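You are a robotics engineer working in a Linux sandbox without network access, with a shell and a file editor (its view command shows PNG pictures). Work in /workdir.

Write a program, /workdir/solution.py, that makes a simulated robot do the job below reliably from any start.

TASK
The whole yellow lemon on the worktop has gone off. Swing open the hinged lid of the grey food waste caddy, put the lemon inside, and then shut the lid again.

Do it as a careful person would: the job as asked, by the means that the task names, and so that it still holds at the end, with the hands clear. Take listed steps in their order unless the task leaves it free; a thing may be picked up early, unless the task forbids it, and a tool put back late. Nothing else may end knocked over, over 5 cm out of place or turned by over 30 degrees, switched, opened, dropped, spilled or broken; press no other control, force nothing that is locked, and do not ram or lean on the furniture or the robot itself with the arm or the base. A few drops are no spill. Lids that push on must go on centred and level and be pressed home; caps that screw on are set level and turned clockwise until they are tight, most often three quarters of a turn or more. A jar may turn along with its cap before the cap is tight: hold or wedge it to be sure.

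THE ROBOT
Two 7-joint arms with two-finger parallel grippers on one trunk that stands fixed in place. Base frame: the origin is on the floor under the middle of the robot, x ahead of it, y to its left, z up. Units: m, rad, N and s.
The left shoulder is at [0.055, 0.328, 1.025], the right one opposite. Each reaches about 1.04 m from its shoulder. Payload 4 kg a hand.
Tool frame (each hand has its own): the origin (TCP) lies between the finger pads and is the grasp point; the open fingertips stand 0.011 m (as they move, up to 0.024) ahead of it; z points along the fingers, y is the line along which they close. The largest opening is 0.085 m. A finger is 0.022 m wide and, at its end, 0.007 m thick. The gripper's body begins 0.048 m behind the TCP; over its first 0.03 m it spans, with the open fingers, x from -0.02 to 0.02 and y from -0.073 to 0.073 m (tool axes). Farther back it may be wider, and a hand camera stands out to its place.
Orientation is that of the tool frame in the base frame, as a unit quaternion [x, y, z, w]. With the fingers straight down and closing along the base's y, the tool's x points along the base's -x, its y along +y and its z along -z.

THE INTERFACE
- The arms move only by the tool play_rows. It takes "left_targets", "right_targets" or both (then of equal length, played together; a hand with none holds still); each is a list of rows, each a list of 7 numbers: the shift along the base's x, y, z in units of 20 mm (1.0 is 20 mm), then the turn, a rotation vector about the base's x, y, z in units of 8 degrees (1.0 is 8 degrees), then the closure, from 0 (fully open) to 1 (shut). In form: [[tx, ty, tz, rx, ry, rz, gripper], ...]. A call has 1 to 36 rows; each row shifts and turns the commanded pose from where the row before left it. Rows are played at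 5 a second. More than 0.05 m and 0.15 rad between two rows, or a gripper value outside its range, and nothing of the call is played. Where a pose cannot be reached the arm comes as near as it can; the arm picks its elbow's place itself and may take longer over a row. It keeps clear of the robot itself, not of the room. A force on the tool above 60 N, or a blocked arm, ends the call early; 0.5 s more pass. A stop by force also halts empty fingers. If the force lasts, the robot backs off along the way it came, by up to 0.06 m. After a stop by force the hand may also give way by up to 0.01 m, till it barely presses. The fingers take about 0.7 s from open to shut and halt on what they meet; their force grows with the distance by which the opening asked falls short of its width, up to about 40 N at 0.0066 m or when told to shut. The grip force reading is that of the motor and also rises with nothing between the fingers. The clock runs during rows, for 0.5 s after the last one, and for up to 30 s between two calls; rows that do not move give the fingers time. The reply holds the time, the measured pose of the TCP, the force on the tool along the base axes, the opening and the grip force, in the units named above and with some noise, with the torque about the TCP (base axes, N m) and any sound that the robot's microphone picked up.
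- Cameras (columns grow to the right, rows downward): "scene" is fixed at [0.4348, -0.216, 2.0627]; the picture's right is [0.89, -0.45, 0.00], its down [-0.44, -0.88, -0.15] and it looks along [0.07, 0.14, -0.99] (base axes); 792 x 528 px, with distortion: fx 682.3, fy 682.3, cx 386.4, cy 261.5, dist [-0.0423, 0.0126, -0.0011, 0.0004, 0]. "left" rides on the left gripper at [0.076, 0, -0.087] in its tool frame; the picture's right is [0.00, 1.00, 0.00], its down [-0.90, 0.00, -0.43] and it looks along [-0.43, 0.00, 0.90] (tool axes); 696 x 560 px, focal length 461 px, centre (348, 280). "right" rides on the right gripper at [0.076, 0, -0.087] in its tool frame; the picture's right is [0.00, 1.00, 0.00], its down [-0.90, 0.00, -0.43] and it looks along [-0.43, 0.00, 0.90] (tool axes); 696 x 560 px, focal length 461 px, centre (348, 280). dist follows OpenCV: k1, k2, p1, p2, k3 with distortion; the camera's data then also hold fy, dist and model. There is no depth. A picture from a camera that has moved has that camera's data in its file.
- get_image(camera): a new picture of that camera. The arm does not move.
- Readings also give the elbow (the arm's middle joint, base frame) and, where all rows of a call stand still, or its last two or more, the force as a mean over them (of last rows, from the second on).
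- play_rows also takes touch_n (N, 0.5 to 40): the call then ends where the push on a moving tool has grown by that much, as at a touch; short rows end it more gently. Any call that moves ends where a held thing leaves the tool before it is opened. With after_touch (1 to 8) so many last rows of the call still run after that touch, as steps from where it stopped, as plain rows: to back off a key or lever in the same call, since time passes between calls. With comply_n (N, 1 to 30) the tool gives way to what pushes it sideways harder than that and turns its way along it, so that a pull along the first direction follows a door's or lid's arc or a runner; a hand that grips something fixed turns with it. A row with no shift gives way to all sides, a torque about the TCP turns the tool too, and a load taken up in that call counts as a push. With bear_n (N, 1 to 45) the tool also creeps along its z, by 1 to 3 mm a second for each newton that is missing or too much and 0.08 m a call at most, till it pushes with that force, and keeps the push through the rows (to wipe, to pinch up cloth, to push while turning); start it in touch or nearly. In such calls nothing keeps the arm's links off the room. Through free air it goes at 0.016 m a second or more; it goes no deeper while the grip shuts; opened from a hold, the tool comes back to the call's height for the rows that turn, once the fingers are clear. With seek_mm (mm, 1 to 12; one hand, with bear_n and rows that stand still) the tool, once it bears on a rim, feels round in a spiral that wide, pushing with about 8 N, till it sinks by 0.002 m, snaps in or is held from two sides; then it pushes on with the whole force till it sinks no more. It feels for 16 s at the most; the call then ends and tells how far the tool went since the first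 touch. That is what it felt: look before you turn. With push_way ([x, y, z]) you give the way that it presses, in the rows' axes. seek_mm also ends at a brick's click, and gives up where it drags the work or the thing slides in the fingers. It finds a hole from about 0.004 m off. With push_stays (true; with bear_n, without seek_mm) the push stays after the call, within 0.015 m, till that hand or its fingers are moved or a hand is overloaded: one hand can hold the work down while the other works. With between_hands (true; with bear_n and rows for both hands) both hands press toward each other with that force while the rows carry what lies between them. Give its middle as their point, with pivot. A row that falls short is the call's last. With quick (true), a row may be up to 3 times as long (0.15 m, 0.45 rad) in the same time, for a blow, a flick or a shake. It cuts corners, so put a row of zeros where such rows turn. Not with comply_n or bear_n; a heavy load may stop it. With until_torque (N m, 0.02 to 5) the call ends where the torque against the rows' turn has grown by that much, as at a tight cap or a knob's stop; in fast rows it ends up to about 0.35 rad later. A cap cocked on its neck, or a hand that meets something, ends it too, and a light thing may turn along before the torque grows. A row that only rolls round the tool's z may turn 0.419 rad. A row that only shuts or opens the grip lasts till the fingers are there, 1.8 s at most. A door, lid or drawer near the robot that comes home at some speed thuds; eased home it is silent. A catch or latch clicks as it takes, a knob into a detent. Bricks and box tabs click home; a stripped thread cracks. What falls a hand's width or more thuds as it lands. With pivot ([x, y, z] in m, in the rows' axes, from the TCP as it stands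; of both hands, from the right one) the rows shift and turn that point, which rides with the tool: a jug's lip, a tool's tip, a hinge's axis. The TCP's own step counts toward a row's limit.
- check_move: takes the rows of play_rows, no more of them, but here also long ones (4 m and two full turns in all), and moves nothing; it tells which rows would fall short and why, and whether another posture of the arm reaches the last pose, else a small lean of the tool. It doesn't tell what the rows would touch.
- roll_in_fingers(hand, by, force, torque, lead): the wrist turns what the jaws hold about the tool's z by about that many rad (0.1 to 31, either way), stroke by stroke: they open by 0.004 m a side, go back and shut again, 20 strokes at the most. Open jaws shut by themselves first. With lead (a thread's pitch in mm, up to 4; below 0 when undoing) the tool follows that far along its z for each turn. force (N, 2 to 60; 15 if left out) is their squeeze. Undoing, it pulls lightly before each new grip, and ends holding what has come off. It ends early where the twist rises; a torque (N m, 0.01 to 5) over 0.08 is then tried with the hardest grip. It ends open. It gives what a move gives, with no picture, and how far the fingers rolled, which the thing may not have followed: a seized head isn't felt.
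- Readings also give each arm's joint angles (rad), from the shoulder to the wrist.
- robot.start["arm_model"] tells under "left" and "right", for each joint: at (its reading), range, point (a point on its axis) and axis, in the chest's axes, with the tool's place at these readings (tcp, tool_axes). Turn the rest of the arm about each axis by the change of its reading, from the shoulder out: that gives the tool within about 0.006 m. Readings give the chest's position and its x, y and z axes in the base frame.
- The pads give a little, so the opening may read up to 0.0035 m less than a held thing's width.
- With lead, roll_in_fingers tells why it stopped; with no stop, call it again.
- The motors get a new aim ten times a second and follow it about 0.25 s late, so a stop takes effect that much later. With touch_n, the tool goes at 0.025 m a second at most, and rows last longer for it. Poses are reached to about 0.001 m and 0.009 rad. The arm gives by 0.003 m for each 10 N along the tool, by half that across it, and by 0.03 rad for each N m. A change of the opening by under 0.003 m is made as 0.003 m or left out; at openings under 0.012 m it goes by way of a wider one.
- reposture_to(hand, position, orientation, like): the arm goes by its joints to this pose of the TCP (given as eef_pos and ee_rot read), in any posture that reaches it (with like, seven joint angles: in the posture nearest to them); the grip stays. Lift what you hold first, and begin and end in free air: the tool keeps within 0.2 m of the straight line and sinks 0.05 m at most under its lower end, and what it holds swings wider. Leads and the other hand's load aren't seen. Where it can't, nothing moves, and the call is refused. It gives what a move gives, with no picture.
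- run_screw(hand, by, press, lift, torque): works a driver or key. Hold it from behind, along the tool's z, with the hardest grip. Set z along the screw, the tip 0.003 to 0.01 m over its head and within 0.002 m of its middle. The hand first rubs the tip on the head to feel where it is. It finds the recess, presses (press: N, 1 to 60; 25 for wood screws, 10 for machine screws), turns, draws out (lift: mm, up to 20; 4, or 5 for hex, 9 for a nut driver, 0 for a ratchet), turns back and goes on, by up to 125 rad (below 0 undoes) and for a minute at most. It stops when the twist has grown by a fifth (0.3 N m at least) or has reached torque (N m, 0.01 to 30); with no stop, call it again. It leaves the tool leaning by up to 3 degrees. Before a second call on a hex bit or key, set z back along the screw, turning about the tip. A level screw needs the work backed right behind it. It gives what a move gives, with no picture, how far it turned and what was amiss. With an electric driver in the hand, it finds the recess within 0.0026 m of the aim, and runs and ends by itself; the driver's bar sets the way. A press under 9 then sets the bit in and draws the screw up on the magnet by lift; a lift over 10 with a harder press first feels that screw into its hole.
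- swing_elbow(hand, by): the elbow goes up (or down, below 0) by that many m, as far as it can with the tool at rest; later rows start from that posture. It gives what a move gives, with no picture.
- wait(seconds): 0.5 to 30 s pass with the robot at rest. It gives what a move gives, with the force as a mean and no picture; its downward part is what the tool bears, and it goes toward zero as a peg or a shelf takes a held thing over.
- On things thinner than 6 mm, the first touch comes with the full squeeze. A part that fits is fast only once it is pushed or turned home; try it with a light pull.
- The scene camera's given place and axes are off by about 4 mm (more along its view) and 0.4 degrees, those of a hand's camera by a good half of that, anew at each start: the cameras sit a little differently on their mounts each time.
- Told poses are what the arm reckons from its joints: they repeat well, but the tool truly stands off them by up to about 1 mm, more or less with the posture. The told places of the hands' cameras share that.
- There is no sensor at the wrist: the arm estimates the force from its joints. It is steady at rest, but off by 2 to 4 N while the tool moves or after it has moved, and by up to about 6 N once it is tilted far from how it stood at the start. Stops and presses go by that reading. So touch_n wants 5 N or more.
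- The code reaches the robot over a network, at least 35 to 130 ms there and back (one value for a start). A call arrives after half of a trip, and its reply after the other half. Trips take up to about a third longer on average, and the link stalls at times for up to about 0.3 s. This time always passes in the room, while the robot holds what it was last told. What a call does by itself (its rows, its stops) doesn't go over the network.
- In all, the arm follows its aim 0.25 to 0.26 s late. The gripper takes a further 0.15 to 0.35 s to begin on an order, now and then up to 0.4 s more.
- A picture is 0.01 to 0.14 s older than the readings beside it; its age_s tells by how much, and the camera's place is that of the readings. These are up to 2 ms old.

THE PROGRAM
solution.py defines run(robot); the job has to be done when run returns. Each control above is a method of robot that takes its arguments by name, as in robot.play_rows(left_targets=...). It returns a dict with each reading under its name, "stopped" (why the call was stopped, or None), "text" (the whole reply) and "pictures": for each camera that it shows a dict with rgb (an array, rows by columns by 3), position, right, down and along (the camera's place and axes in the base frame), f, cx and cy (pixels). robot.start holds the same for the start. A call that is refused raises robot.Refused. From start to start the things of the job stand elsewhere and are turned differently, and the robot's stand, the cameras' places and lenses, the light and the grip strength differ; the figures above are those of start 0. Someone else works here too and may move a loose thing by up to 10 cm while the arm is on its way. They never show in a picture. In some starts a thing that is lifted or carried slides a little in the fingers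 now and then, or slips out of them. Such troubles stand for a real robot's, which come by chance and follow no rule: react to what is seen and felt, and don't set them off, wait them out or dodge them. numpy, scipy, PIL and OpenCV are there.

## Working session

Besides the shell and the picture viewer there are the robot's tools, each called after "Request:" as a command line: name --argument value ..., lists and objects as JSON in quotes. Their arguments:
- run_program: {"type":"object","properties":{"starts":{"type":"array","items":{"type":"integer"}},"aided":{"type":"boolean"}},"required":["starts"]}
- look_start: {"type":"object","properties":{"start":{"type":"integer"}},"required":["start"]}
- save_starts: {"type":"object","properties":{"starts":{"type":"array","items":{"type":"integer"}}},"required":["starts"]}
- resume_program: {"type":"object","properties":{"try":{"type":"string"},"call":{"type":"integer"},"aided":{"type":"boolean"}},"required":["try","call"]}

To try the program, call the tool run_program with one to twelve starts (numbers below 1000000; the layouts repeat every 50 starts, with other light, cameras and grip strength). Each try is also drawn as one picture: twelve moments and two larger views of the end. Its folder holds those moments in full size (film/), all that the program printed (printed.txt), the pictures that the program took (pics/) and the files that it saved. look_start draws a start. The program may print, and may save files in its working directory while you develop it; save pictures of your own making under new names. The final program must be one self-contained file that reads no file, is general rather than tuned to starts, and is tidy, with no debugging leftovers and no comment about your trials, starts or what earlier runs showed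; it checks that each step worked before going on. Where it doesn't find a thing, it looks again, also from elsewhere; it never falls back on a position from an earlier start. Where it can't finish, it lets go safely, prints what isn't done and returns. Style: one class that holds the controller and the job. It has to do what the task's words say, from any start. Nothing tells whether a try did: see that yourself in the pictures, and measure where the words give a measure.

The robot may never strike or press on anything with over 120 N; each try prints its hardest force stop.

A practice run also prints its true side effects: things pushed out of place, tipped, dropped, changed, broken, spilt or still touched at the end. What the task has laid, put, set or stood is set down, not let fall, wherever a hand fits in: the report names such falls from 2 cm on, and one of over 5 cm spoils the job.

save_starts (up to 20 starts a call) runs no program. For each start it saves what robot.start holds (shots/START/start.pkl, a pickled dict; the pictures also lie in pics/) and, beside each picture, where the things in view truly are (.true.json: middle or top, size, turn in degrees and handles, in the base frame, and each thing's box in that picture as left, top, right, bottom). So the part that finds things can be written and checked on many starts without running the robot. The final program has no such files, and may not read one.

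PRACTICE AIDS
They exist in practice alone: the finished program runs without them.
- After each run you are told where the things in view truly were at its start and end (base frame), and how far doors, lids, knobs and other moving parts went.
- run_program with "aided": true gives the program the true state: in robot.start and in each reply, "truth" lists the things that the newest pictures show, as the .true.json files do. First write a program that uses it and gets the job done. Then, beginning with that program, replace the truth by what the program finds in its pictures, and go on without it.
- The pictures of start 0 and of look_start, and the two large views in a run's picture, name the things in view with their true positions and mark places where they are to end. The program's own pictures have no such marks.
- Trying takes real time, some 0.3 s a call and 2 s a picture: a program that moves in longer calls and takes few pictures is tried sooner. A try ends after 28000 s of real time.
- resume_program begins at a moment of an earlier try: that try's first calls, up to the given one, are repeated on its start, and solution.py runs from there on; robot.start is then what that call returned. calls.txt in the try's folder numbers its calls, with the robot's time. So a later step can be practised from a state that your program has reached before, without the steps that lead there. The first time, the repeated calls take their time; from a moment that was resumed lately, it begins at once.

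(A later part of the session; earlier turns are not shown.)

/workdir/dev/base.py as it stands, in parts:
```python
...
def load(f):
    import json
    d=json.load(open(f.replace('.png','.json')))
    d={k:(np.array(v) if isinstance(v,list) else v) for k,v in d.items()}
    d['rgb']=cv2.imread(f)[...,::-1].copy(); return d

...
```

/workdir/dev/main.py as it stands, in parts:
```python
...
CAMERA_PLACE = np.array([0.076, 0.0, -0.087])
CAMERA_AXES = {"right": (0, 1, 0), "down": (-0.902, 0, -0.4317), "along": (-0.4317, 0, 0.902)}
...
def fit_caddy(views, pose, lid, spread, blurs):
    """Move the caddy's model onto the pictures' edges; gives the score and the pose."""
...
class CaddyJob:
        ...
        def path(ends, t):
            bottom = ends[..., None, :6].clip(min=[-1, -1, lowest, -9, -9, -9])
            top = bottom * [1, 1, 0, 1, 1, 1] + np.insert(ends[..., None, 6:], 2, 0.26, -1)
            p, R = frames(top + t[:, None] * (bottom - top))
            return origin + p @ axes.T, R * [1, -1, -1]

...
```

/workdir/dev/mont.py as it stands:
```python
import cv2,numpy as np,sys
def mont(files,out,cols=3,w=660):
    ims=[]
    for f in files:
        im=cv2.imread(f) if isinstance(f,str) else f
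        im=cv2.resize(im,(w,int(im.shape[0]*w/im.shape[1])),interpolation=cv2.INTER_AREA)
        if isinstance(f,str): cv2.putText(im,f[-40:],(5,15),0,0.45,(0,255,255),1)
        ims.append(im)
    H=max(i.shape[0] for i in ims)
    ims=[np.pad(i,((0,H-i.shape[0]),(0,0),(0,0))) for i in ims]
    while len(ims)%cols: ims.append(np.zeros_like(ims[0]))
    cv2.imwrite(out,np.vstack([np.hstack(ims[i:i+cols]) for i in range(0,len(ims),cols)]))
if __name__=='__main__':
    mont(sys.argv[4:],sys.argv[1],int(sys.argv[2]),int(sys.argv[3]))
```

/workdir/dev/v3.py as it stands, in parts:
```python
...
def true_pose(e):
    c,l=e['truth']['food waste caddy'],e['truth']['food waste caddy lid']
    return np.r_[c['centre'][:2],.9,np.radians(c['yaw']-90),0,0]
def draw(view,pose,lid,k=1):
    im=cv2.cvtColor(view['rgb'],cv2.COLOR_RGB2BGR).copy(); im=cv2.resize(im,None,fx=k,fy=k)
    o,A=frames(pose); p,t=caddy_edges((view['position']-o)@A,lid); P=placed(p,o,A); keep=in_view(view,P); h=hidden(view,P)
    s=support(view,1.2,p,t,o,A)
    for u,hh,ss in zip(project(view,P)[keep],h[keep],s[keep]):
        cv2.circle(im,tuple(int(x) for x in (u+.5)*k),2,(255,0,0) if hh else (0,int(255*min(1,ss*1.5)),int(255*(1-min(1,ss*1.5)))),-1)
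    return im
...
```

Request:
run_program --starts '[1,2,3,26]' --aided true

```text
start 1: the program ran to its end; ended at 349 s after 124 calls; force stops 0; side effects: none; picture: runs/015_start1/film.png
truly, at the start (base frame, m): food waste caddy lid middle [0.71, -0.321, 1.095], turned to -0.0 degrees (shut 0.0, open 108.0); lemon middle [0.617, 0.178, 0.928]; food waste caddy middle [0.71, -0.32, 0.994], turned 7.0 degrees; food waste caddy handle middle [0.698, -0.227, 1.053], turned to -94.0 degrees (shut -94.0, open 94.0)
truly, at the end (base frame, m): food waste caddy lid middle [0.696, -0.174, 1.179], turned to 108.0 degrees (shut 0.0, open 108.0); lemon middle [0.704, -0.301, 0.932]; food waste caddy middle [0.716, -0.302, 0.994], turned 9.0 degrees
truly, parts that move: food waste caddy lid turns from 0 (shut) to 108 (open) degrees: -0 at the start, -0 to 108 on the way, 108 at the end; food waste caddy handle turns from -94 (shut) to 94 (open) degrees: -94 at the start, -94 to -94 on the way, -94 at the end; spray rocker turns from 12 (shut) to 0 (open) degrees: 0 at the start, 0 to 0 on the way, 0 at the end; spray head slides from 0 (shut) to 150 (open) mm: -0 at the start, -0 to -0 on the way, -0 at the end; pause button slides from 3 (shut) to 0 (open) mm: -0 at the start, -0 to -0 on the way, -0 at the end
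r [ 2. -0.] tab err(u,s,n) [-3.5  1.6  1.7]
260.2   !! right None [] [-2.573  2.662  5.887] 0.003 [0.766, 1.114, 0.182, 0.757, 1.873, 1.894, 1.56]
261.4 back_off [0.766, 1.114, 0.182, 0.759, 1.873, 1.894, 1.56]
263.3   !! right None [] [ 2.268 -1.136 -6.563] 0.006 [0.801, 1.164, 0.19, 0.688, 1.859, 1.918, 1.593]
264.9 swing False
276.9 at right [ 0.137 -0.677  1.177] elbow off 0.008 -> 0.008 [-0.78 -0.02  0.56  1.46  0.01  1.55 -0.01]
276.9 find_caddy [ 0.717 -0.304  0.898  4.854  0.004  0.003] 108 true [ 0.716 -0.302] lid 108 xy err [ 1. -2.] tab err(u,s,n) [-2.8  1.7 -2.7]
276.9 SWING 1.4 right [-0.009  0.244 -1.   ] [12.5 15.  15.  10. ]
291.5 at right [ 0.656 -0.058  1.242] elbow off 0.011 -> 0.011 [0.88 1.17 0.15 0.69 1.84 1.93 1.59]
291.5 survey 0.0021 score 0.78 true [ 0.716 -0.302] lid 108 xy err [ 1. -3.] tab err(u,s,n) [-4.8  0.8  0.3]
293.5 survey 0.0020 score 0.79 true [ 0.716 -0.302] lid 108 xy err [ 2. -1.] tab err(u,s,n) [-3.6  1.4  0.8]
297.0   !! right None [] [-1.617  2.531  6.296] 0.006 [0.778, 1.1, 0.192, 0.749, 1.827, 1.876, 1.562]
298.2 back_off [0.777, 1.1, 0.192, 0.749, 1.827, 1.876, 1.562]
300.1   !! right None [] [ 1.796 -1.584 -6.207] 0.005 [0.813, 1.147, 0.199, 0.684, 1.817, 1.904, 1.592]
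301.7 swing False
313.1 at right [ 0.138 -0.677  1.178] elbow off 0.009 -> 0.009 [-0.74 -0.02  0.6   1.47  0.01  1.55 -0.  ]
313.1 find_caddy [ 0.717 -0.304  0.898  4.863  0.005  0.003] 108 true [ 0.716 -0.302] lid 108 xy err [ 1. -2.] tab err(u,s,n) [-3.   1.5 -2. ]
313.1 SWING 1.2 right [-0.009  0.244 -1.   ] [12.5 15.  15.   7.5]
326.8 at right [ 0.653 -0.058  1.246] elbow off 0.018 -> 0.018 [0.91 1.15 0.22 0.68 1.75 1.9  1.6 ]
326.8 survey 0.0015 score 0.77 true [ 0.716 -0.302] lid 108 xy err [ 1. -3.] tab err(u,s,n) [-4.2  1.6  0.5]
328.7 survey 0.0013 score 0.79 true [ 0.716 -0.302] lid 108 xy err [ 2. -2.] tab err(u,s,n) [-3.4  2.2  1.3]
332.3   !! right None [] [-0.823  1.13   6.816] 0.006 [0.789, 1.093, 0.218, 0.717, 1.768, 1.854, 1.573]
333.4 back_off [0.789, 1.093, 0.218, 0.717, 1.768, 1.854, 1.573]
335.4   !! right None [] [ 1.151 -1.093 -5.824] 0.003 [0.824, 1.14, 0.227, 0.649, 1.758, 1.883, 1.607]
336.9 swing False
348.8 at right [ 0.138 -0.677  1.177] elbow off 0.008 -> 0.008 [-0.84 -0.02  0.52  1.47 -0.    1.54  0.01]
348.8 find_caddy [ 0.716 -0.304  0.899  4.864  0.005  0.008] 108 true [ 0.716 -0.302] lid 108 xy err [-0. -2.] tab err(u,s,n) [-2.   3.  -2.6]
Not done: shut the lid (the lid's tab can't be held).
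END 348.8 cpu 25

start 2: the program ran to its end; ended at 158 s after 57 calls; force stops 0; side effects: none; picture: runs/015_start2/film.png
truly, at the start (base frame, m): food waste caddy lid middle [0.649, 0.057, 1.095], turned to -0.0 degrees (shut 0.0, open 108.0); lemon middle [0.606, 0.3, 0.928]; food waste caddy middle [0.649, 0.058, 0.994], turned -3.0 degrees; food waste caddy handle middle [0.654, 0.152, 1.053], turned to -94.0 degrees (shut -94.0, open 94.0)
truly, at the end (base frame, m): food waste caddy lid middle [0.636, 0.06, 1.095], turned to -0.0 degrees (shut 0.0, open 108.0); food waste caddy middle [0.636, 0.061, 0.994], turned 0.0 degrees
truly, parts that move: food waste caddy lid turns from 0 (shut) to 108 (open) degrees: -0 at the start, -0 to 108 on the way, -0 at the end; food waste caddy handle turns from -94 (shut) to 94 (open) degrees: -94 at the start, -94 to -94 on the way, -94 at the end; spray rocker turns from 12 (shut) to 0 (open) degrees: 0 at the start, 0 to 0 on the way, 0 at the end; pause button slides from 3 (shut) to 0 (open) mm: -0 at the start, -0 to -0 on the way, -0 at the end; spray head slides from 0 (shut) to 150 (open) mm: -0 at the start, -0 to -0 on the way, -0 at the end; strainer knob slides from 0 (shut) to 4 (open) mm: 0 at the start, 0 to 0 on the way, 0 at the end
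.759]
 53.8 swing True
 53.8 survey 0.0096 score 0.64 true [0.639 0.06 ] lid 108 xy err [-3. -4.] tab err(u,s,n) [-3.3  0.6  1.4]
 60.5 at left [0.137 0.678 1.177] elbow off 0.017 -> 0.017 [-2.27  0.05 -0.95  1.42  0.04  1.56 -0.02]
 60.5 inside False [0.606, 0.3, 0.928]
 60.5 lemon None [0.606, 0.3, 0.928] []
 69.8 at left [0.603 0.227 1.248] elbow off 0.085 -> 0.048 [-0.03  0.51 -0.55  0.62  0.3   1.78 -0.34]
 69.8 lemon (array([0.609, 0.3  , 0.929]), 3.07) [0.606, 0.3, 0.928] 
 76.3 at left [0.602 0.304 1.042] elbow off 0.065 -> 0.065 [-0.23  0.58 -0.48  1.14  0.24  1.42 -0.13]
 76.3 lemon (array([0.609, 0.3  , 0.929]), 3.06) [0.606, 0.3, 0.928] 
 78.4 at left [0.605 0.305 0.993] elbow off 0.072 -> 0.072 [-0.24  0.62 -0.5   1.24  0.27  1.3  -0.14]
 78.4 lemon (array([0.61 , 0.301, 0.929]), 3.05) [0.606, 0.3, 0.928] 
 84.2 grip left 0.0000 0.0511 30.9 [0.6, 0.0, 1.9] 
 85.9 PICK left True 0.0507
 93.9 at left [0.566 0.052 1.16 ] elbow off 0.039 -> 0.039 [ 0.37  0.61 -0.38  0.69  0.25  1.73 -1.24]
 93.9 survey 0.0050 score 0.48 true [0.639 0.06 ] lid 108 xy err [-1. -0.] tab err(u,s,n) [-4.1 -0.7  0.7]
108.3   !! left None [] [-1.505 -0.606  4.783] 0.009 [0.309, 0.846, -0.351, 0.956, 0.297, 1.278, -1.225]
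108.3 grip left 0.0720 0.0722 0.3 [0.0, 0.2, 0.0] 
108.3 set_down [0.642 0.051 0.95 ] [0.642 0.051 0.938] tilt 6
112.9   !! left None [] [ 0.176  0.805 -5.273] 0.006 [0.368, 0.599, -0.347, 0.728, 0.23, 1.696, -1.222]
114.7 inside True [0.642, 0.047, 0.932]
114.7 PUT left True [0.642, 0.047, 0.932] true [0.639 0.06 ] lid 108 xy err [-1. -0.] tab err(u,s,n) [-4.1 -0.7  0.7]
114.7 SWING 0.6 left [-0.009  0.244  1.   ] [ 12.5  -2.5 -22.5 -42.5]
123.1 at left [0.621 0.31  1.327] elbow off 0.117 -> 0.037 [-0.61  0.64 -0.34  0.69 -1.    1.78  1.48]
123.1 survey 0.0050 score 0.55 true [0.639 0.06 ] lid 108 xy err [ 2. -3.] tab err(u,s,n) [-2.1 -1.6 -1.1]
125.2 survey 0.0019 score 0.51 true [0.639 0.06 ] lid 108 xy err [ 0. -3.] tab err(u,s,n) [-2.9 -1.8 -0.8]
131.4 grip left 0.0619 0.0699 31.5 [-0.6, 0.8, 6.0] true [0.639 0.06 ] lid 108 xy err [ 0. -2.] tab err(u,s,n) [-1.9 -0.4 -0.9]
142.1   ## heard: thud
144.7 back_off [0.557, 0.728, 0.017, 0.667, -0.086, 1.422, 1.028]
148.2 swing True
148.2 survey 0.0098 score 0.48 true [0.636 0.061] lid -0 xy err [2. 5.] tab err(u,s,n) [-7.1  2.4  1. ]
Done: the lemon lies in the caddy and the lid is shut.
158.2 at left [0.138 0.676 1.177] elbow off 0.012 -> 0.012 [-0.52 -0.03  0.81  1.47  0.02  1.55 -0.02]
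END 158.2 cpu 7

start 3: the program ran to its end; ended at 151 s after 53 calls; force stops 0; side effects: none; picture: runs/015_start3/film.png
truly, at the start (base frame, m): food waste caddy lid middle [0.603, -0.206, 1.095], turned to -0.0 degrees (shut 0.0, open 108.0); lemon middle [0.715, 0.252, 0.928]; food waste caddy middle [0.604, -0.206, 0.994], turned -65.0 degrees; food waste caddy handle middle [0.689, -0.167, 1.053], turned to -94.0 degrees (shut -94.0, open 94.0)
truly, at the end (base frame, m): food waste caddy lid middle [0.598, -0.209, 1.095], turned to -0.0 degrees (shut 0.0, open 108.0); lemon middle [0.615, -0.222, 0.932]; food waste caddy middle [0.599, -0.208, 0.994], turned -65.0 degrees
truly, parts that move: food waste caddy lid turns from 0 (shut) to 108 (open) degrees: -0 at the start, -0 to 108 on the way, -0 at the end; food waste caddy handle turns from -94 (shut) to 94 (open) degrees: -94 at the start, -94 to -94 on the way, -94 at the end; pause button slides from 3 (shut) to 0 (open) mm: -0 at the start, -0 to -0 on the way, -0 at the end; spray rocker turns from 12 (shut) to 0 (open) degrees: 0 at the start, 0 to 0 on the way, 0 at the end; spray head slides from 0 (shut) to 150 (open) mm: -0 at the start, -0 to -0 on the way, -0 at the end; tap spout turns from -29 (shut) to 75 (open) degrees: -29.3 at the start, -29.3 to -29.3 on the way, -29.3 at the end; toaster browning dial turns from 0 (shut) to 250 (open) degrees: 100 at the start, 100 to 100 on the way, 100 at the end; strainer knob slides from 0 (shut) to 4 (open) mm: 0 at the start, 0 to 0 on the way, 0 at the end
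.766, 0.236]
 51.1 swing True
 51.1 survey 0.0125 score 0.47 true [ 0.597 -0.21 ] lid 108 xy err [-3. -0.] tab err(u,s,n) [-3.3 -4.6  3.1]
 59.3 at right [ 0.136 -0.677  1.177] elbow off 0.008 -> 0.008 [-0.95 -0.02  0.41  1.47 -0.    1.54  0.01]
 59.3 inside False [0.715, 0.252, 0.928]
 59.3 lemon (array([0.716, 0.254, 0.929]), -1.04) [0.715, 0.252, 0.928] 
 67.7 at left [0.707 0.264 1.04 ] elbow off 0.018 -> 0.018 [ 0.14  0.81  0.25  0.67 -0.26  1.57 -2.09]
 67.7 lemon (array([0.714, 0.254, 0.929]), -1.06) [0.715, 0.252, 0.928] 
 69.0 at left [0.71  0.258 0.991] elbow off 0.018 -> 0.018 [ 0.15  0.86  0.24  0.72 -0.26  1.51 -2.08]
 69.0 lemon (array([0.714, 0.254, 0.929]), -1.06) [0.715, 0.252, 0.928] 
 75.2 grip left 0.0000 0.0505 36.1 [-0.5, -1.1, 2.5] 
 77.0 PICK left True 0.05
 83.2 at left [ 0.599 -0.173  1.158] elbow off 0.020 -> 0.020 [ 0.72  0.69 -0.16  0.66  0.19  1.23 -0.58]
 83.2 survey 0.0021 score 0.39 true [ 0.597 -0.21 ] lid 108 xy err [-1. -1.] tab err(u,s,n) [-4.4  0.7  4.7]
 95.0   !! left None [] [-0.626  1.143  6.437] 0.004 [0.735, 0.983, -0.197, 0.698, 0.22, 1.105, -0.55]
 97.5 grip left 0.0720 0.072 0.1 [-1.5, -1.5, -1.3] 
 97.5 set_down [ 0.605 -0.216  0.952] [ 0.605 -0.216  0.941] tilt 21
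103.5 inside True [0.614, -0.224, 0.932]
103.5 PUT left True [0.614, -0.224, 0.932] true [ 0.597 -0.21 ] lid 108 xy err [-1. -1.] tab err(u,s,n) [-4.4  0.7  4.7]
103.5 SWING 0.9 right [ 0.009  0.    -1.   ] [ -45.   -85.  -125.  -162.5]
114.6   !! left None [] [-1.744 -0.059 -4.796] 0.007 [-0.78, -0.019, 0.569, 1.482, 0.012, 1.534, 0.007]
114.6 at left [0.136 0.677 1.172] elbow off 0.008 -> 0.008 [-0.78 -0.02  0.57  1.48  0.01  1.53  0.01]
122.3 at right [ 0.667 -0.177  1.351] elbow off 0.022 -> 0.022 [-0.06  0.22 -0.26  1.04 -0.18  0.99  0.28]
122.3 survey 0.0044 score 0.45 true [ 0.597 -0.21 ] lid 108 xy err [-4. -1.] tab err(u,s,n) [-1.4 -1.6  2.2]
124.5 survey 0.0022 score 0.51 true [ 0.597 -0.21 ] lid 108 xy err [-2. -2.] tab err(u,s,n) [-0.  -1.7  1.3]
130.6 grip right 0.0640 0.07 29.6 [0.4, -0.6, 0.5] true [ 0.597 -0.21 ] lid 108 xy err [-2. -0.] tab err(u,s,n) [-1.  -2.   0.6]
142.1 back_off [-0.295, -0.112, -0.204, 2.037, -0.686, 0.623, 0.965]
145.8 swing True
145.8 survey 0.0070 score 0.61 true [ 0.599 -0.208] lid -0 xy err [1. 2.] tab err(u,s,n) [-3.6 -0.9  2. ]
Done: the lemon lies in the caddy and the lid is shut.
151.2 at right [ 0.137 -0.676  1.177] elbow off 0.006 -> 0.006 [-0.94 -0.01  0.42  1.46  0.    1.55  0.01]
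END 151.2 cpu 7

start 26: the program ran to its end; ended at 158 s after 55 calls; force stops 0; side effects: none; picture: runs/015_start26/film.png
truly, at the start (base frame, m): food waste caddy lid middle [0.691, -0.221, 1.096], turned to -0.0 degrees (shut 0.0, open 108.0); lemon middle [0.592, 0.04, 0.928]; food waste caddy middle [0.691, -0.221, 0.995], turned 94.0 degrees; food waste caddy handle middle [0.597, -0.227, 1.053], turned to -94.0 degrees (shut -94.0, open 94.0)
truly, at the end (base frame, m): food waste caddy lid middle [0.686, -0.22, 1.095], turned to -0.0 degrees (shut 0.0, open 108.0); lemon middle [0.712, -0.272, 0.932]; food waste caddy middle [0.685, -0.22, 0.994], turned 95.0 degrees
truly, parts that move: food waste caddy lid turns from 0 (shut) to 108 (open) degrees: -0 at the start, -0 to 108 on the way, -0 at the end; food waste caddy handle turns from -94 (shut) to 94 (open) degrees: -94 at the start, -94 to -94 on the way, -94 at the end
-0.171]
 54.0 swing True
 54.0 survey 0.0010 score 0.57 true [ 0.688 -0.222] lid 108 xy err [4. 1.] tab err(u,s,n) [-3.8  2.  -0.5]
 60.4 at right [ 0.138 -0.677  1.177] elbow off 0.009 -> 0.009 [-0.62 -0.03  0.72  1.47  0.02  1.55 -0.  ]
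 60.4 inside False [0.592, 0.04, 0.928]
 60.4 lemon (array([0.59 , 0.044, 0.929]), -1.72) [0.592, 0.04, 0.928] 
 72.4 at left [0.591 0.044 1.042] elbow off 0.098 -> 0.043 [ 0.37  0.78 -0.35  0.74  0.24  1.65  1.11]
 72.4 lemon (array([0.591, 0.04 , 0.929]), -1.7) [0.592, 0.04, 0.928] 
 73.9 at left [0.591 0.04  0.992] elbow off 0.048 -> 0.048 [ 0.36  0.79 -0.35  0.88  0.25  1.5   1.07]
 73.9 lemon (array([0.591, 0.039, 0.929]), -1.7) [0.592, 0.04, 0.928] 
 80.2 grip left 0.0000 0.0507 31.7 [-1.4, 0.3, 3.1] 
 82.0 PICK left True 0.0507
 86.8 at left [ 0.705 -0.2    1.158] elbow off 0.031 -> 0.031 [ 0.5   0.82 -0.28  0.62 -0.08  0.9   0.11]
 86.8 survey 0.0043 score 0.55 true [ 0.688 -0.222] lid 108 xy err [ 1. -2.] tab err(u,s,n) [-2.4 -3.7  1.4]
 98.8   !! left None [] [-0.168  1.167  5.928] 0.009 [0.62, 1.114, -0.229, 0.565, -0.045, 0.822, 0.075]
100.5 grip left 0.0720 0.072 0.0 [0.9, -0.2, 1.4] 
100.5 set_down [ 0.697 -0.269  0.95 ] [ 0.698 -0.269  0.941] tilt 39
105.0   !! left None [] [ 0.139  1.565 -7.628] 0.007 [0.504, 0.81, -0.276, 0.656, -0.082, 0.885, 0.105]
106.7 inside True [0.711, -0.272, 0.932]
106.7 PUT left True [0.711, -0.272, 0.932] true [ 0.684 -0.22 ] lid 108 xy err [ 5. -4.] tab err(u,s,n) [-3.8 -7.6  3.4]
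106.7 SWING 1.1 right [-0.009  0.     1.   ] [ 25.   0. -30. -60.]
119.0 at left [0.137 0.675 1.177] elbow off 0.007 -> 0.007 [-0.92 -0.02  0.43  1.47  0.    1.55  0.  ]
124.8 at right [ 0.442 -0.249  1.359] elbow off 0.032 -> 0.032 [ 0.06 -0.3  -0.16  1.41  0.06  1.18 -0.14]
124.8 survey 0.0046 score 0.54 true [ 0.684 -0.22 ] lid 108 xy err [ 3. -0.] tab err(u,s,n) [-3.   0.9 -0.2]
127.0 survey 0.0013 score 0.58 true [ 0.684 -0.22 ] lid 108 xy err [ 3. -0.] tab err(u,s,n) [-4.1  1.  -1.6]
132.8 grip right 0.0640 0.0699 21.1 [-2.3, 3.0, 2.3] true [ 0.684 -0.22 ] lid 108 xy err [4. 1.] tab err(u,s,n) [-4.4 -0.  -0.4]
143.3   ## heard: thud
145.9 back_off [0.131, 0.799, -0.169, 0.56, 0.19, 1.351, -0.138]
149.5 swing True
149.5 survey 0.0114 score 0.53 true [ 0.685 -0.22 ] lid -0 xy err [10.  3.] tab err(u,s,n) [ 8.1 -4.1 -2. ]
Done: the lemon lies in the caddy and the lid is shut.
157.7 at right [ 0.137 -0.678  1.177] elbow off 0.005 -> 0.005 [-0.98 -0.01  0.38  1.46  0.    1.55  0.  ]
END 157.7 cpu 7
```

```bash
cd /workdir; head -62 runs/015_start1/printed.txt | cut -c1-190; for s in 2 3 26; do echo == $s; head -10 runs/015_start$s/printed.txt | cut -c1-190; done
```

```text
 20.5 find_caddy [ 0.71  -0.324  0.896  4.851 -0.001  0.006] 0 true [ 0.71 -0.32] lid -0 xy err [-0. -4.] tab err(u,s,n) [ 3.   1.3 -4.3]
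 20.5 SWING 0.8 right [-0.009  0.244  1.   ] [12.5 12.5 10.   2.5]
 28.9 at right [ 0.696 -0.421  1.187] elbow off 0.009 -> 0.009 [-0.    0.59  0.17  0.66  0.05  1.52 -1.26]
 28.9 survey 0.0129 score 0.60 true [ 0.71 -0.32] lid -0 xy err [1. 8.] tab err(u,s,n) [-9.5  3.1  0.5]
 30.9 survey 0.0023 score 0.57 true [ 0.71 -0.32] lid -0 xy err [1. 8.] tab err(u,s,n) [-9.   3.7  2.6]
 36.2 grip right 0.0619 0.0633 1.7 [1.3, -0.6, 5.0] true [ 0.71 -0.32] lid -0 xy err [0. 6.] tab err(u,s,n) [-8.2  1.5  4.2]
 38.2   !! right None [] [0.225 0.816 4.996] 0.014 [0.003, 0.682, 0.171, 0.733, 0.038, 1.424, -1.293]
 38.2 back_off [0.003, 0.682, 0.171, 0.733, 0.038, 1.424, -1.293]
 40.1   !! right None [] [ 0.004 -0.651 -5.021] 0.015 [-0.007, 0.691, 0.173, 0.637, 0.035, 1.525, -1.276]
 41.7 swing False
 48.1 at right [ 0.138 -0.676  1.178] elbow off 0.008 -> 0.008 [-0.88 -0.02  0.47  1.46  0.01  1.55 -0.01]
 48.1 find_caddy [ 0.713 -0.317  0.897  4.855 -0.003  0.005] 0 true [ 0.714 -0.313] lid -0 xy err [-1. -4.] tab err(u,s,n) [ 2.7  0.3 -3. ]
 48.1 SWING 0.9 right [-0.009  0.244  1.   ] [12.5 12.5 12.5  5. ]
 56.8 at right [ 0.7   -0.412  1.187] elbow off 0.012 -> 0.012 [ 0.02  0.6   0.19  0.65  0.04  1.53 -1.28]
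 56.8 survey 0.0128 score 0.58 true [ 0.714 -0.313] lid -0 xy err [0. 8.] tab err(u,s,n) [-9.1  1.2  0.4]
 58.7 survey 0.0023 score 0.57 true [ 0.714 -0.313] lid -0 xy err [ 2. 10.] tab err(u,s,n) [-9.7  1.9  0.8]
 64.5 grip right 0.0619 0.0696 26.0 [1.9, 1.3, 1.4] true [ 0.714 -0.313] lid -0 xy err [-1.  6.] tab err(u,s,n) [-8.6  1.5  3. ]
 79.0 back_off [0.922, 1.176, 0.867, 0.602, 1.157, 1.648, -1.468]
 83.5 swing True
 83.5 survey 0.0069 score 0.64 true [ 0.714 -0.313] lid 108 xy err [5. 8.] tab err(u,s,n) [-3.1  1.1  2.6]
 94.8 at right [ 0.139 -0.676  1.177] elbow off 0.014 -> 0.014 [-0.49 -0.04  0.83  1.48  0.03  1.55 -0.02]
 94.8 inside False [0.617, 0.178, 0.928]
 94.8 lemon (array([0.618, 0.174, 0.929]), 3.08) [0.617, 0.178, 0.928] 
109.0 at right [0.571 0.174 1.031] elbow off 0.021 -> 0.021 [ 0.87  0.84 -0.15  0.71  0.48  1.33  2.1 ]
109.0 lemon (array([0.613, 0.179, 0.929]), -0.12) [0.617, 0.178, 0.928] 
116.4 at right [0.586 0.18  0.986] elbow off 0.042 -> 0.042 [ 1.07  0.91  0.44  0.76  0.    1.21 -0.92]
116.4 lemon (array([0.615, 0.179, 0.929]), -0.07) [0.617, 0.178, 0.928] 
123.2 grip right 0.0000 0.0519 24.6 [1.3, 0.1, 2.5] 
125.1 PICK right True 0.0519
132.9 at right [ 0.648 -0.313  1.159] elbow off 0.008 -> 0.008 [ 0.01  0.59  0.15  0.7  -0.24  1.7   0.73]
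132.9 survey 0.0036 score 0.48 true [ 0.716 -0.302] lid 108 xy err [ 0. -3.] tab err(u,s,n) [-5.8 -1.2  5.7]
145.0   !! right None [] [1.47  2.34  5.447] 0.015 [0.084, 0.85, 0.145, 0.904, -0.169, 1.293, 0.738]
147.8 grip right 0.0720 0.072 0.0 [0.1, 1.2, -1.5] 
147.8 set_down [ 0.717 -0.296  0.948] [ 0.717 -0.296  0.94 ] tilt 7
152.5   !! right None [] [-0.067  0.604 -5.944] 0.017 [0.0, 0.585, 0.11, 0.735, -0.201, 1.676, 0.731]
154.1 inside True [0.704, -0.3, 0.932]
154.1 PUT right True [0.704, -0.3, 0.932] true [ 0.716 -0.302] lid 108 xy err [ 0. -3.] tab err(u,s,n) [-5.8 -1.2  5.7]
154.1 SWING 1.1 right [-0.009  0.244  1.   ] [12.5 15.  15.  10. ]
163.1 at right [ 0.653 -0.052  1.234] elbow off 0.108 -> 0.029 [ 0.93  1.2   0.31  0.69  1.71  1.89 -1.55]
163.1 survey 0.0040 score 0.71 true [ 0.716 -0.302] lid 108 xy err [ 1. -7.] tab err(u,s,n) [-8.1  2.6  2.9]
165.0 survey 0.0108 score 0.75 true [ 0.716 -0.302] lid 108 xy err [-7. -0.] tab err(u,s,n) [-6.2 -1.2  8.3]
166.4 back_off [0.831, 1.185, 0.349, 0.607, 1.702, 1.848, -1.503]
169.9 swing False
180.7 at right [ 0.138 -0.677  1.178] elbow off 0.009 -> 0.009 [-0.78 -0.02  0.56  1.47  0.02  1.55 -0.01]
180.7 find_caddy [ 0.717 -0.305  0.898  4.838  0.009  0.005] 108 true [ 0.716 -0.302] lid 108 xy err [ 1. -3.] tab err(u,s,n) [-3.2  4.  -5.1]
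180.7 SWING 1.7 right [-0.009  0.244  1.   ] [12.5 17.5 17.5 12.5]
193.6 at right [ 0.661 -0.06   1.239] elbow off 0.028 -> 0.028 [ 0.91  1.2   0.31  0.67  1.73  1.88 -1.52]
193.6 survey 0.0019 score 0.61 true [ 0.716 -0.302] lid 108 xy err [ 3. -3.] tab err(u,s,n) [-3.9  5.3 -1.3]
195.6 survey 0.0280 score 0.61 true [ 0.716 -0.302] lid 108 xy err [25. -5.] tab err(u,s,n) [-7.1 -3.3 -5.1]
197.0 back_off [0.82, 1.182, 0.342, 0.618, 1.731, 1.843, -1.501]
200.5 swing False
211.4 at right [ 0.137 -0.676  1.178] elbow off 0.008 -> 0.008 [-0.85 -0.02  0.49  1.47  0.01  1.55 -0.01]
211.4 find_caddy [ 0.717 -0.305  0.899  4.84   0.01   0.007] 108 true [ 0.716 -0.302] lid 108 xy err [ 1. -3.] tab err(u,s,n) [-2.1  4.  -5.6]
211.4 SWING 1.7 right [-0.009  0.244  1.   ] [15.  17.5 17.5 12.5]
223.7 at right [ 0.659 -0.06   1.242] elbow off 0.036 -> 0.036 [ 0.93  1.2   0.37  0.68  1.68  1.86 -1.53]
223.7 survey 0.0073 score 0.60 true [ 0.716 -0.302] lid 108 xy err [-5.  1.] tab err(u,s,n) [-2.4  2.2  5.3]
225.5 survey 0.0242 score 0.62 true [ 0.716 -0.302] lid 108 xy err [15. -1.] tab err(u,s,n) [-4.7 -2.7 -0. ]
226.8 back_off [0.827, 1.232, 0.415, 0.524, 1.684, 1.848, -1.436]
230.4 swing False
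240.8 at right [ 0.138 -0.675  1.178] elbow off 0.010 -> 0.010 [-0.78 -0.03  0.57  1.47  0.01  1.55 -0.01]
240.8 find_caddy [ 0.717 -0.304  0.899  4.84   0.011  0.007] 108 true [ 0.716 -0.302] lid 108 xy err [ 1. -2.] tab err(u,s,n) [-1.4  3.9 -5.9]
240.8 SWING 1.8 right [-0.009  0.244 -1.   ] [15.  17.5 17.5 12.5]
== 2
 19.7 find_caddy [ 0.651  0.057  0.897  4.65  -0.001  0.003] 0 true [0.649 0.058] lid -0 xy err [ 2. -1.] tab err(u,s,n) [ 0.1  1.7 -3.1]
 19.7 SWING 0.6 left [-0.009  0.244 -1.   ] [ 15.    2.5 -17.5 -37.5]
 31.2 at left [ 0.617 -0.031  1.187] elbow off 0.052 -> 0.052 [ 0.34  0.64 -0.53  0.66  0.26  1.46 -2.22]
 31.2 survey 0.0033 score 0.49 true [0.649 0.058] lid -0 xy err [ 1. -1.] tab err(u,s,n) [ 0.5 -0.3 -0.4]
 33.2 survey 0.0053 score 0.54 true [0.649 0.058] lid -0 xy err [-3. -1.] tab err(u,s,n) [-0.5 -1.3  1.8]
 39.1 grip left 0.0619 0.0696 27.9 [-1.0, -0.2, 3.1] true [0.649 0.058] lid -0 xy err [-4. -1.] tab err(u,s,n) [-1.9 -1.4  3.2]
 50.3 back_off [-0.712, 0.77, -1.07, 0.906, -0.497, 1.36, -1.759]
 53.8 swing True
 53.8 survey 0.0096 score 0.64 true [0.639 0.06 ] lid 108 xy err [-3. -4.] tab err(u,s,n) [-3.3  0.6  1.4]
 60.5 at left [0.137 0.678 1.177] elbow off 0.017 -> 0.017 [-2.27  0.05 -0.95  1.42  0.04  1.56 -0.02]
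== 3
 21.4 find_caddy [ 0.603 -0.206  0.899  3.562  0.001  0.001] 0 true [ 0.604 -0.206] lid -0 xy err [-1. -0.] tab err(u,s,n) [-0.5 -0.4 -0.5]
 21.4 SWING 0.9 right [ 0.009  0.    -1.   ] [ -45.   -85.  -125.  -162.5]
 28.6 at right [ 0.438 -0.282  1.178] elbow off 0.015 -> 0.015 [-0.38 -0.32 -0.1   1.97 -0.63  0.94  0.93]
 28.6 survey 0.0040 score 0.62 true [ 0.604 -0.206] lid -0 xy err [1. 2.] tab err(u,s,n) [-3.4 -0.5  2.2]
 30.8 survey 0.0006 score 0.55 true [ 0.604 -0.206] lid -0 xy err [1. 2.] tab err(u,s,n) [-3.3  0.1  2.8]
 36.3 grip right 0.0640 0.07 29.5 [-4.1, -1.9, 2.1] true [ 0.604 -0.206] lid -0 xy err [1. 2.] tab err(u,s,n) [-3.3  0.1  2.6]
 47.5 back_off [-0.033, 0.374, -0.344, 1.066, -0.077, 0.766, 0.236]
 51.1 swing True
 51.1 survey 0.0125 score 0.47 true [ 0.597 -0.21 ] lid 108 xy err [-3. -0.] tab err(u,s,n) [-3.3 -4.6  3.1]
 59.3 at right [ 0.136 -0.677  1.177] elbow off 0.008 -> 0.008 [-0.95 -0.02  0.41  1.47 -0.    1.54  0.01]
== 26
 20.4 find_caddy [ 0.688 -0.22   0.896  0.07   0.005  0.   ] 0 true [ 0.691 -0.221] lid -0 xy err [-3.  1.] tab err(u,s,n) [-3.3  0.9 -6.7]
 20.4 SWING 1.1 right [-0.009  0.     1.   ] [ 27.5   0.  -30.  -60. ]
 30.4 at right [ 0.747 -0.217  1.193] elbow off 0.014 -> 0.014 [ 0.14  0.61 -0.11  0.68  0.13  1.32 -0.14]
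 30.4 survey 0.0060 score 0.45 true [ 0.691 -0.221] lid -0 xy err [ 2. -1.] tab err(u,s,n) [ 2.2 -2.7 -6. ]
 32.8 survey 0.0036 score 0.62 true [ 0.691 -0.221] lid -0 xy err [-0. -1.] tab err(u,s,n) [ 0.8  1.1 -6.6]
 38.9 grip right 0.0640 0.0699 20.4 [-1.0, 1.8, 2.3] true [ 0.691 -0.221] lid -0 xy err [ 0. -1.] tab err(u,s,n) [ 0.9  1.7 -5.8]
 50.4 back_off [0.077, -0.106, -0.162, 1.471, 0.108, 0.984, -0.171]
 54.0 swing True
 54.0 survey 0.0010 score 0.57 true [ 0.688 -0.222] lid 108 xy err [4. 1.] tab err(u,s,n) [-3.8  2.  -0.5]
 60.4 at right [ 0.138 -0.677  1.177] elbow off 0.009 -> 0.009 [-0.62 -0.03  0.72  1.47  0.02  1.55 -0.  ]
```

```bash
cd /workdir && cat > dev/v4.py <<'EOF'
import sys; sys.path.insert(0,'/workdir/dev')
from v3 import *
ims=[]
for a in sys.argv[1:]:
    run,*ts=a.split(',')
    V=pickle.load(open(f'runs/{run}/views.pkl','rb'))
    for t in ts:
        e=min(V,key=lambda e:abs(e['t']-float(t))); tp=true_pose(e)
        sc,p=max((fit_caddy([e['view']],e['caddy'],e['lid'],sp,b) for sp,b in ((0.008,(10,5,2.5,1.2)),(0.003,(3,1.2)))),key=lambda f:f[0])
        d=p-tp; d[3]=(d[3]+np.pi)%(2*np.pi)-np.pi
        print(run,e['t'],e['camera'],'%.2f'%sc,d*1000,'true score %.2f'%fit_caddy([e['view']],tp,e['lid'],0.0001,(1.2,))[0])
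        ims+=[draw(e['view'],tp,e['lid']),draw(e['view'],p,e['lid'])]
mont(ims,'/tmp/m.png',4,495 if len(ims)>4 else 495)
EOF
python3 dev/v4.py 015_start1,28.9,30.9,163.1,195.6 015_start26,30.4,32.8; cat runs/015_start26/calls.txt | cut -c1-200 | tail -32
```

```text
015_start1 28.9 right 0.58 [ 0.901  8.159  0.128 11.893 -3.78   2.982] true score 0.39
015_start1 30.9 right 0.56 [ 1.324  7.866  2.236 19.507 -2.901 -0.063] true score 0.35
015_start1 163.1 right 0.70 [  1.191  -6.721  -5.151  -6.562 -16.716   1.732] true score 0.60
015_start1 195.6 right 0.61 [ 25.495  -4.595  -3.498 151.657  -3.342  -6.794] true score 0.74
015_start26 30.4 right 0.45 [  2.255  -1.099  -2.95  -14.912   4.628   1.142] true score 0.41
015_start26 32.8 right 0.61 [-0.085 -0.533 -3.04  11.67   2.174  5.403] true score 0.60
24 72.5 s get_image
25 73.9 s play_rows
26 74.0 s get_image
27 75.1 s play_rows
28 77.9 s play_rows
29 80.2 s play_rows
30 82.0 s play_rows
31 86.8 s play_rows
32 86.9 s get_image
33 92.3 s play_rows
34 97.3 s play_rows
35 98.8 s play_rows
36 100.5 s play_rows
37 105.0 s play_rows
38 106.7 s play_rows
39 106.8 s get_image
40 113.0 s play_rows
41 119.0 s play_rows
42 124.8 s play_rows
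43 124.9 s get_image
44 127.0 s play_rows
45 127.1 s get_image
46 129.6 s play_rows
47 131.2 s play_rows
48 132.8 s play_rows
49 141.1 s play_rows
50 143.3 s play_rows
51 145.9 s play_rows
52 147.9 s play_rows
53 149.5 s play_rows
54 149.7 s get_image
55 157.7 s play_rows
```

View /tmp/m.png

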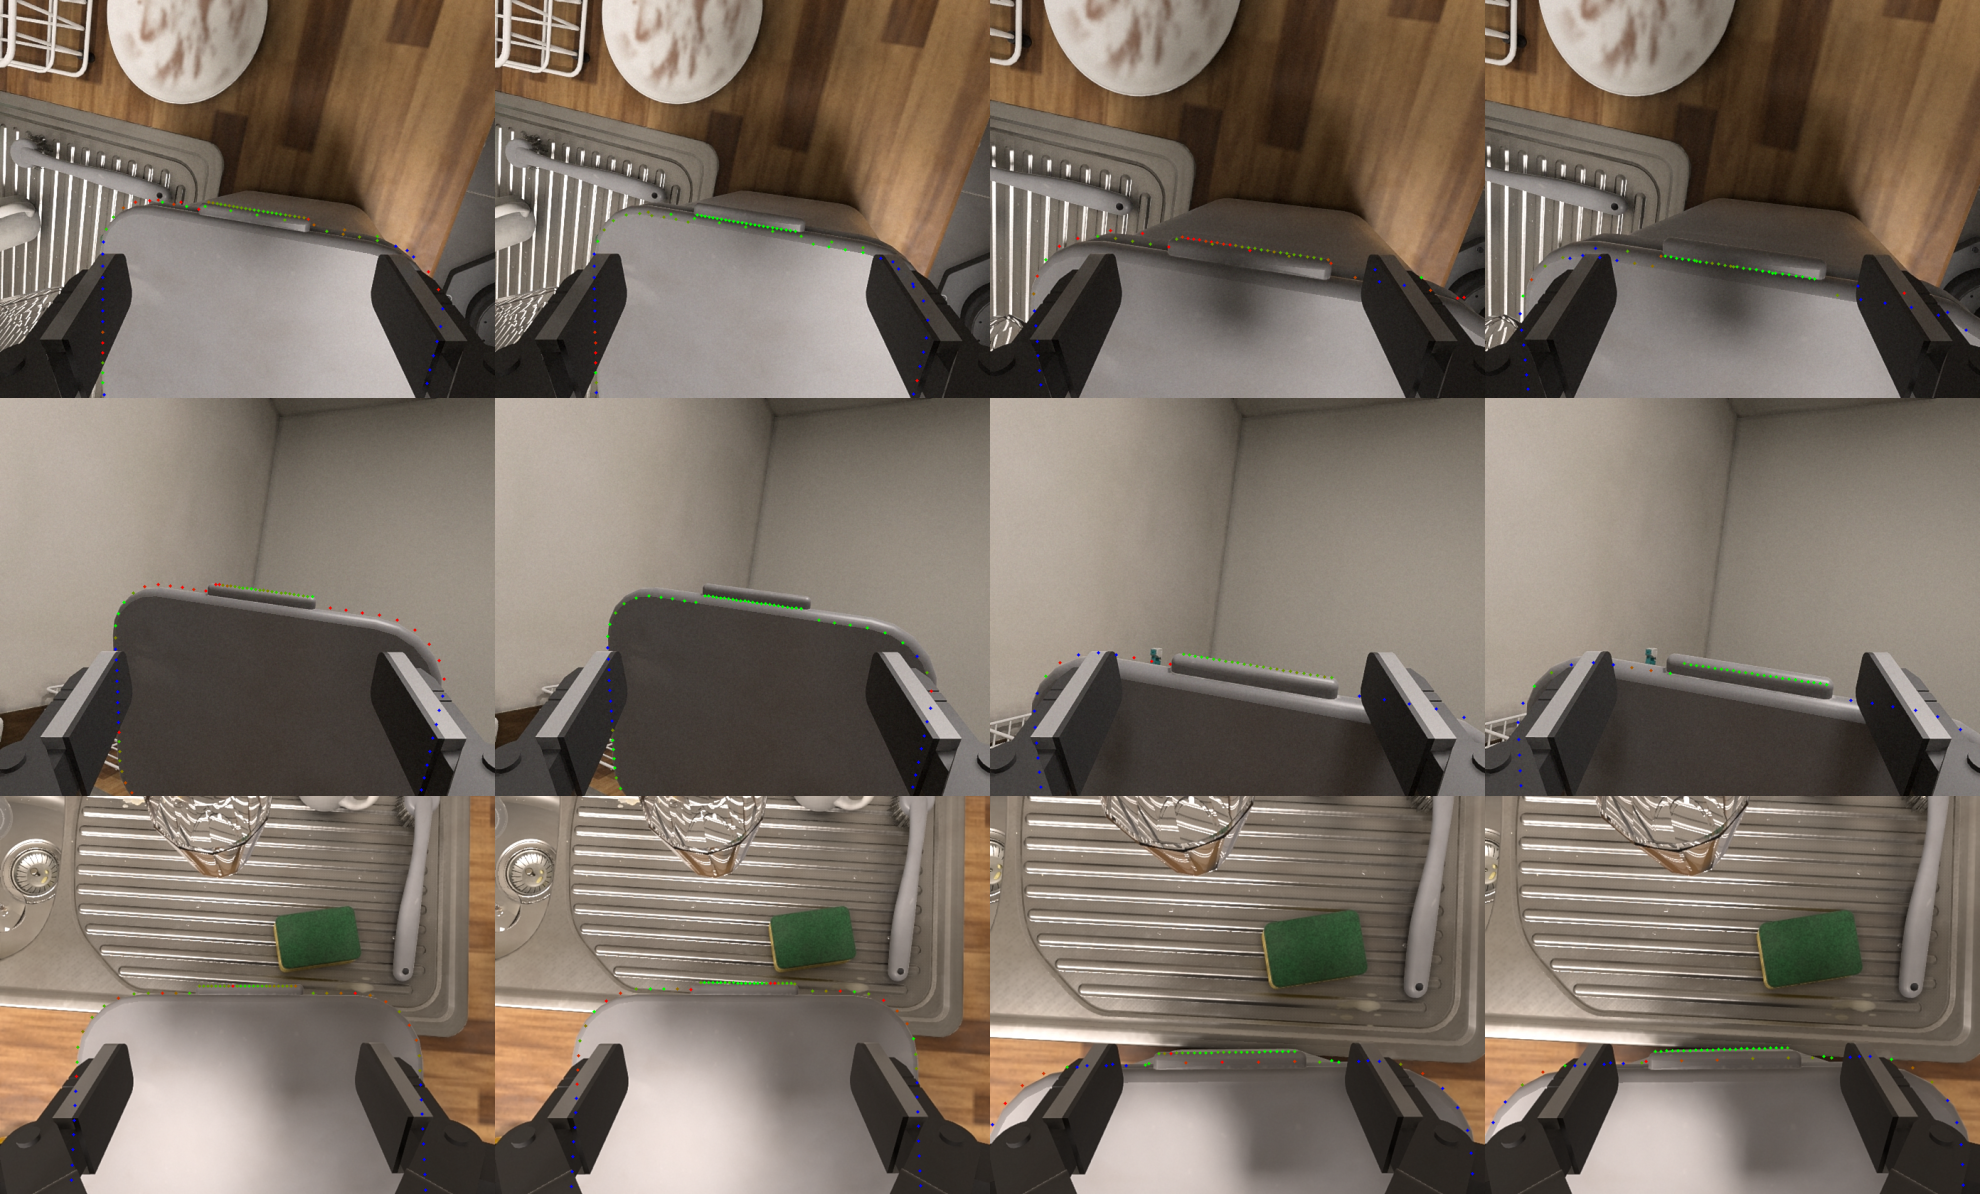

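```bash
cd /workdir && cat > /tmp/a.py <<'EOF'
import sys; sys.path.insert(0,'/workdir/dev')
from v3 import *
ims=[]
for r in ('015_start1','015_start2','015_start3','015_start26'):
    V=pickle.load(open(f'runs/{r}/views.pkl','rb'))
    E=[e for e in V if e['why']=='put_in']
    e=E[0]; v=e['view']; print(r,list(e['truth']['lemon'].items()))
    A=np.column_stack([v['right'],v['down'],v['along']]); R=A@np.array(list(CAMERA_AXES.values()),float); p=v['position']-R@CAMERA_PLACE
    print(' lemon in tool',(np.array(e['truth']['lemon']['centre'])-p)@R*1000,'caddy',e['caddy'],E[1]['caddy'])
    ims+=[draw(x['view'],true_pose(x),x['lid']) for x in E[:2]]
print(V[0]['truth']['food waste caddy'])
mont(ims,'/tmp/m.png',4,495)
EOF
python3 /tmp/a.py
```

```text
015_start1 [('name', 'lemon'), ('centre', [0.647, -0.313, 1.154]), ('corners', [[0.682, -0.309, 1.149], [0.659, -0.281, 1.151], [0.611, -0.322, 1.156], [0.633, -0.346, 1.16]]), ('top_z', 1.184)]
 lemon in tool [ 1.518  0.471 -1.841] caddy [ 0.719 -0.305  0.899  4.859 -0.01  -0.001] [ 0.716 -0.305  0.896  4.855 -0.015 -0.003]
015_start2 [('name', 'lemon'), ('centre', [0.564, 0.049, 1.154]), ('corners', [[0.6, 0.056, 1.151], [0.583, 0.082, 1.155], [0.529, 0.046, 1.153], [0.554, 0.017, 1.152]]), ('top_z', 1.184)]
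 lemon in tool [-3.346 -0.379  5.679] caddy [ 0.636  0.056  0.899  4.667 -0.012  0.005] [0.638 0.06  0.897 4.68  0.001 0.004]
015_start3 [('name', 'lemon'), ('centre', [0.599, -0.174, 1.152]), ('corners', [[0.629, -0.16, 1.16], [0.572, -0.153, 1.143], [0.567, -0.186, 1.141], [0.624, -0.197, 1.158]]), ('top_z', 1.185)]
 lemon in tool [-1.122  0.341  6.911] caddy [ 0.594 -0.21   0.898  3.581 -0.011  0.006] [ 0.596 -0.211  0.897  3.573 -0.005  0.01 ]
015_start26 [('name', 'lemon'), ('centre', [0.707, -0.202, 1.153]), ('corners', [[0.74, -0.206, 1.16], [0.699, -0.172, 1.146], [0.673, -0.197, 1.143], [0.717, -0.233, 1.165]]), ('top_z', 1.188)]
 lemon in tool [-1.682  0.496  6.359] caddy [ 0.692 -0.221  0.898  0.085  0.    -0.015] [ 0.689 -0.224  0.898  0.092  0.005 -0.012]
{'name': 'food waste caddy', 'centre': [0.691, -0.221, 0.995], 'size': [0.216, 0.19, 0.188], 'yaw': 94.0, 'tilt': 1, 'foot_top_z': [0.9, 1.09]}
```

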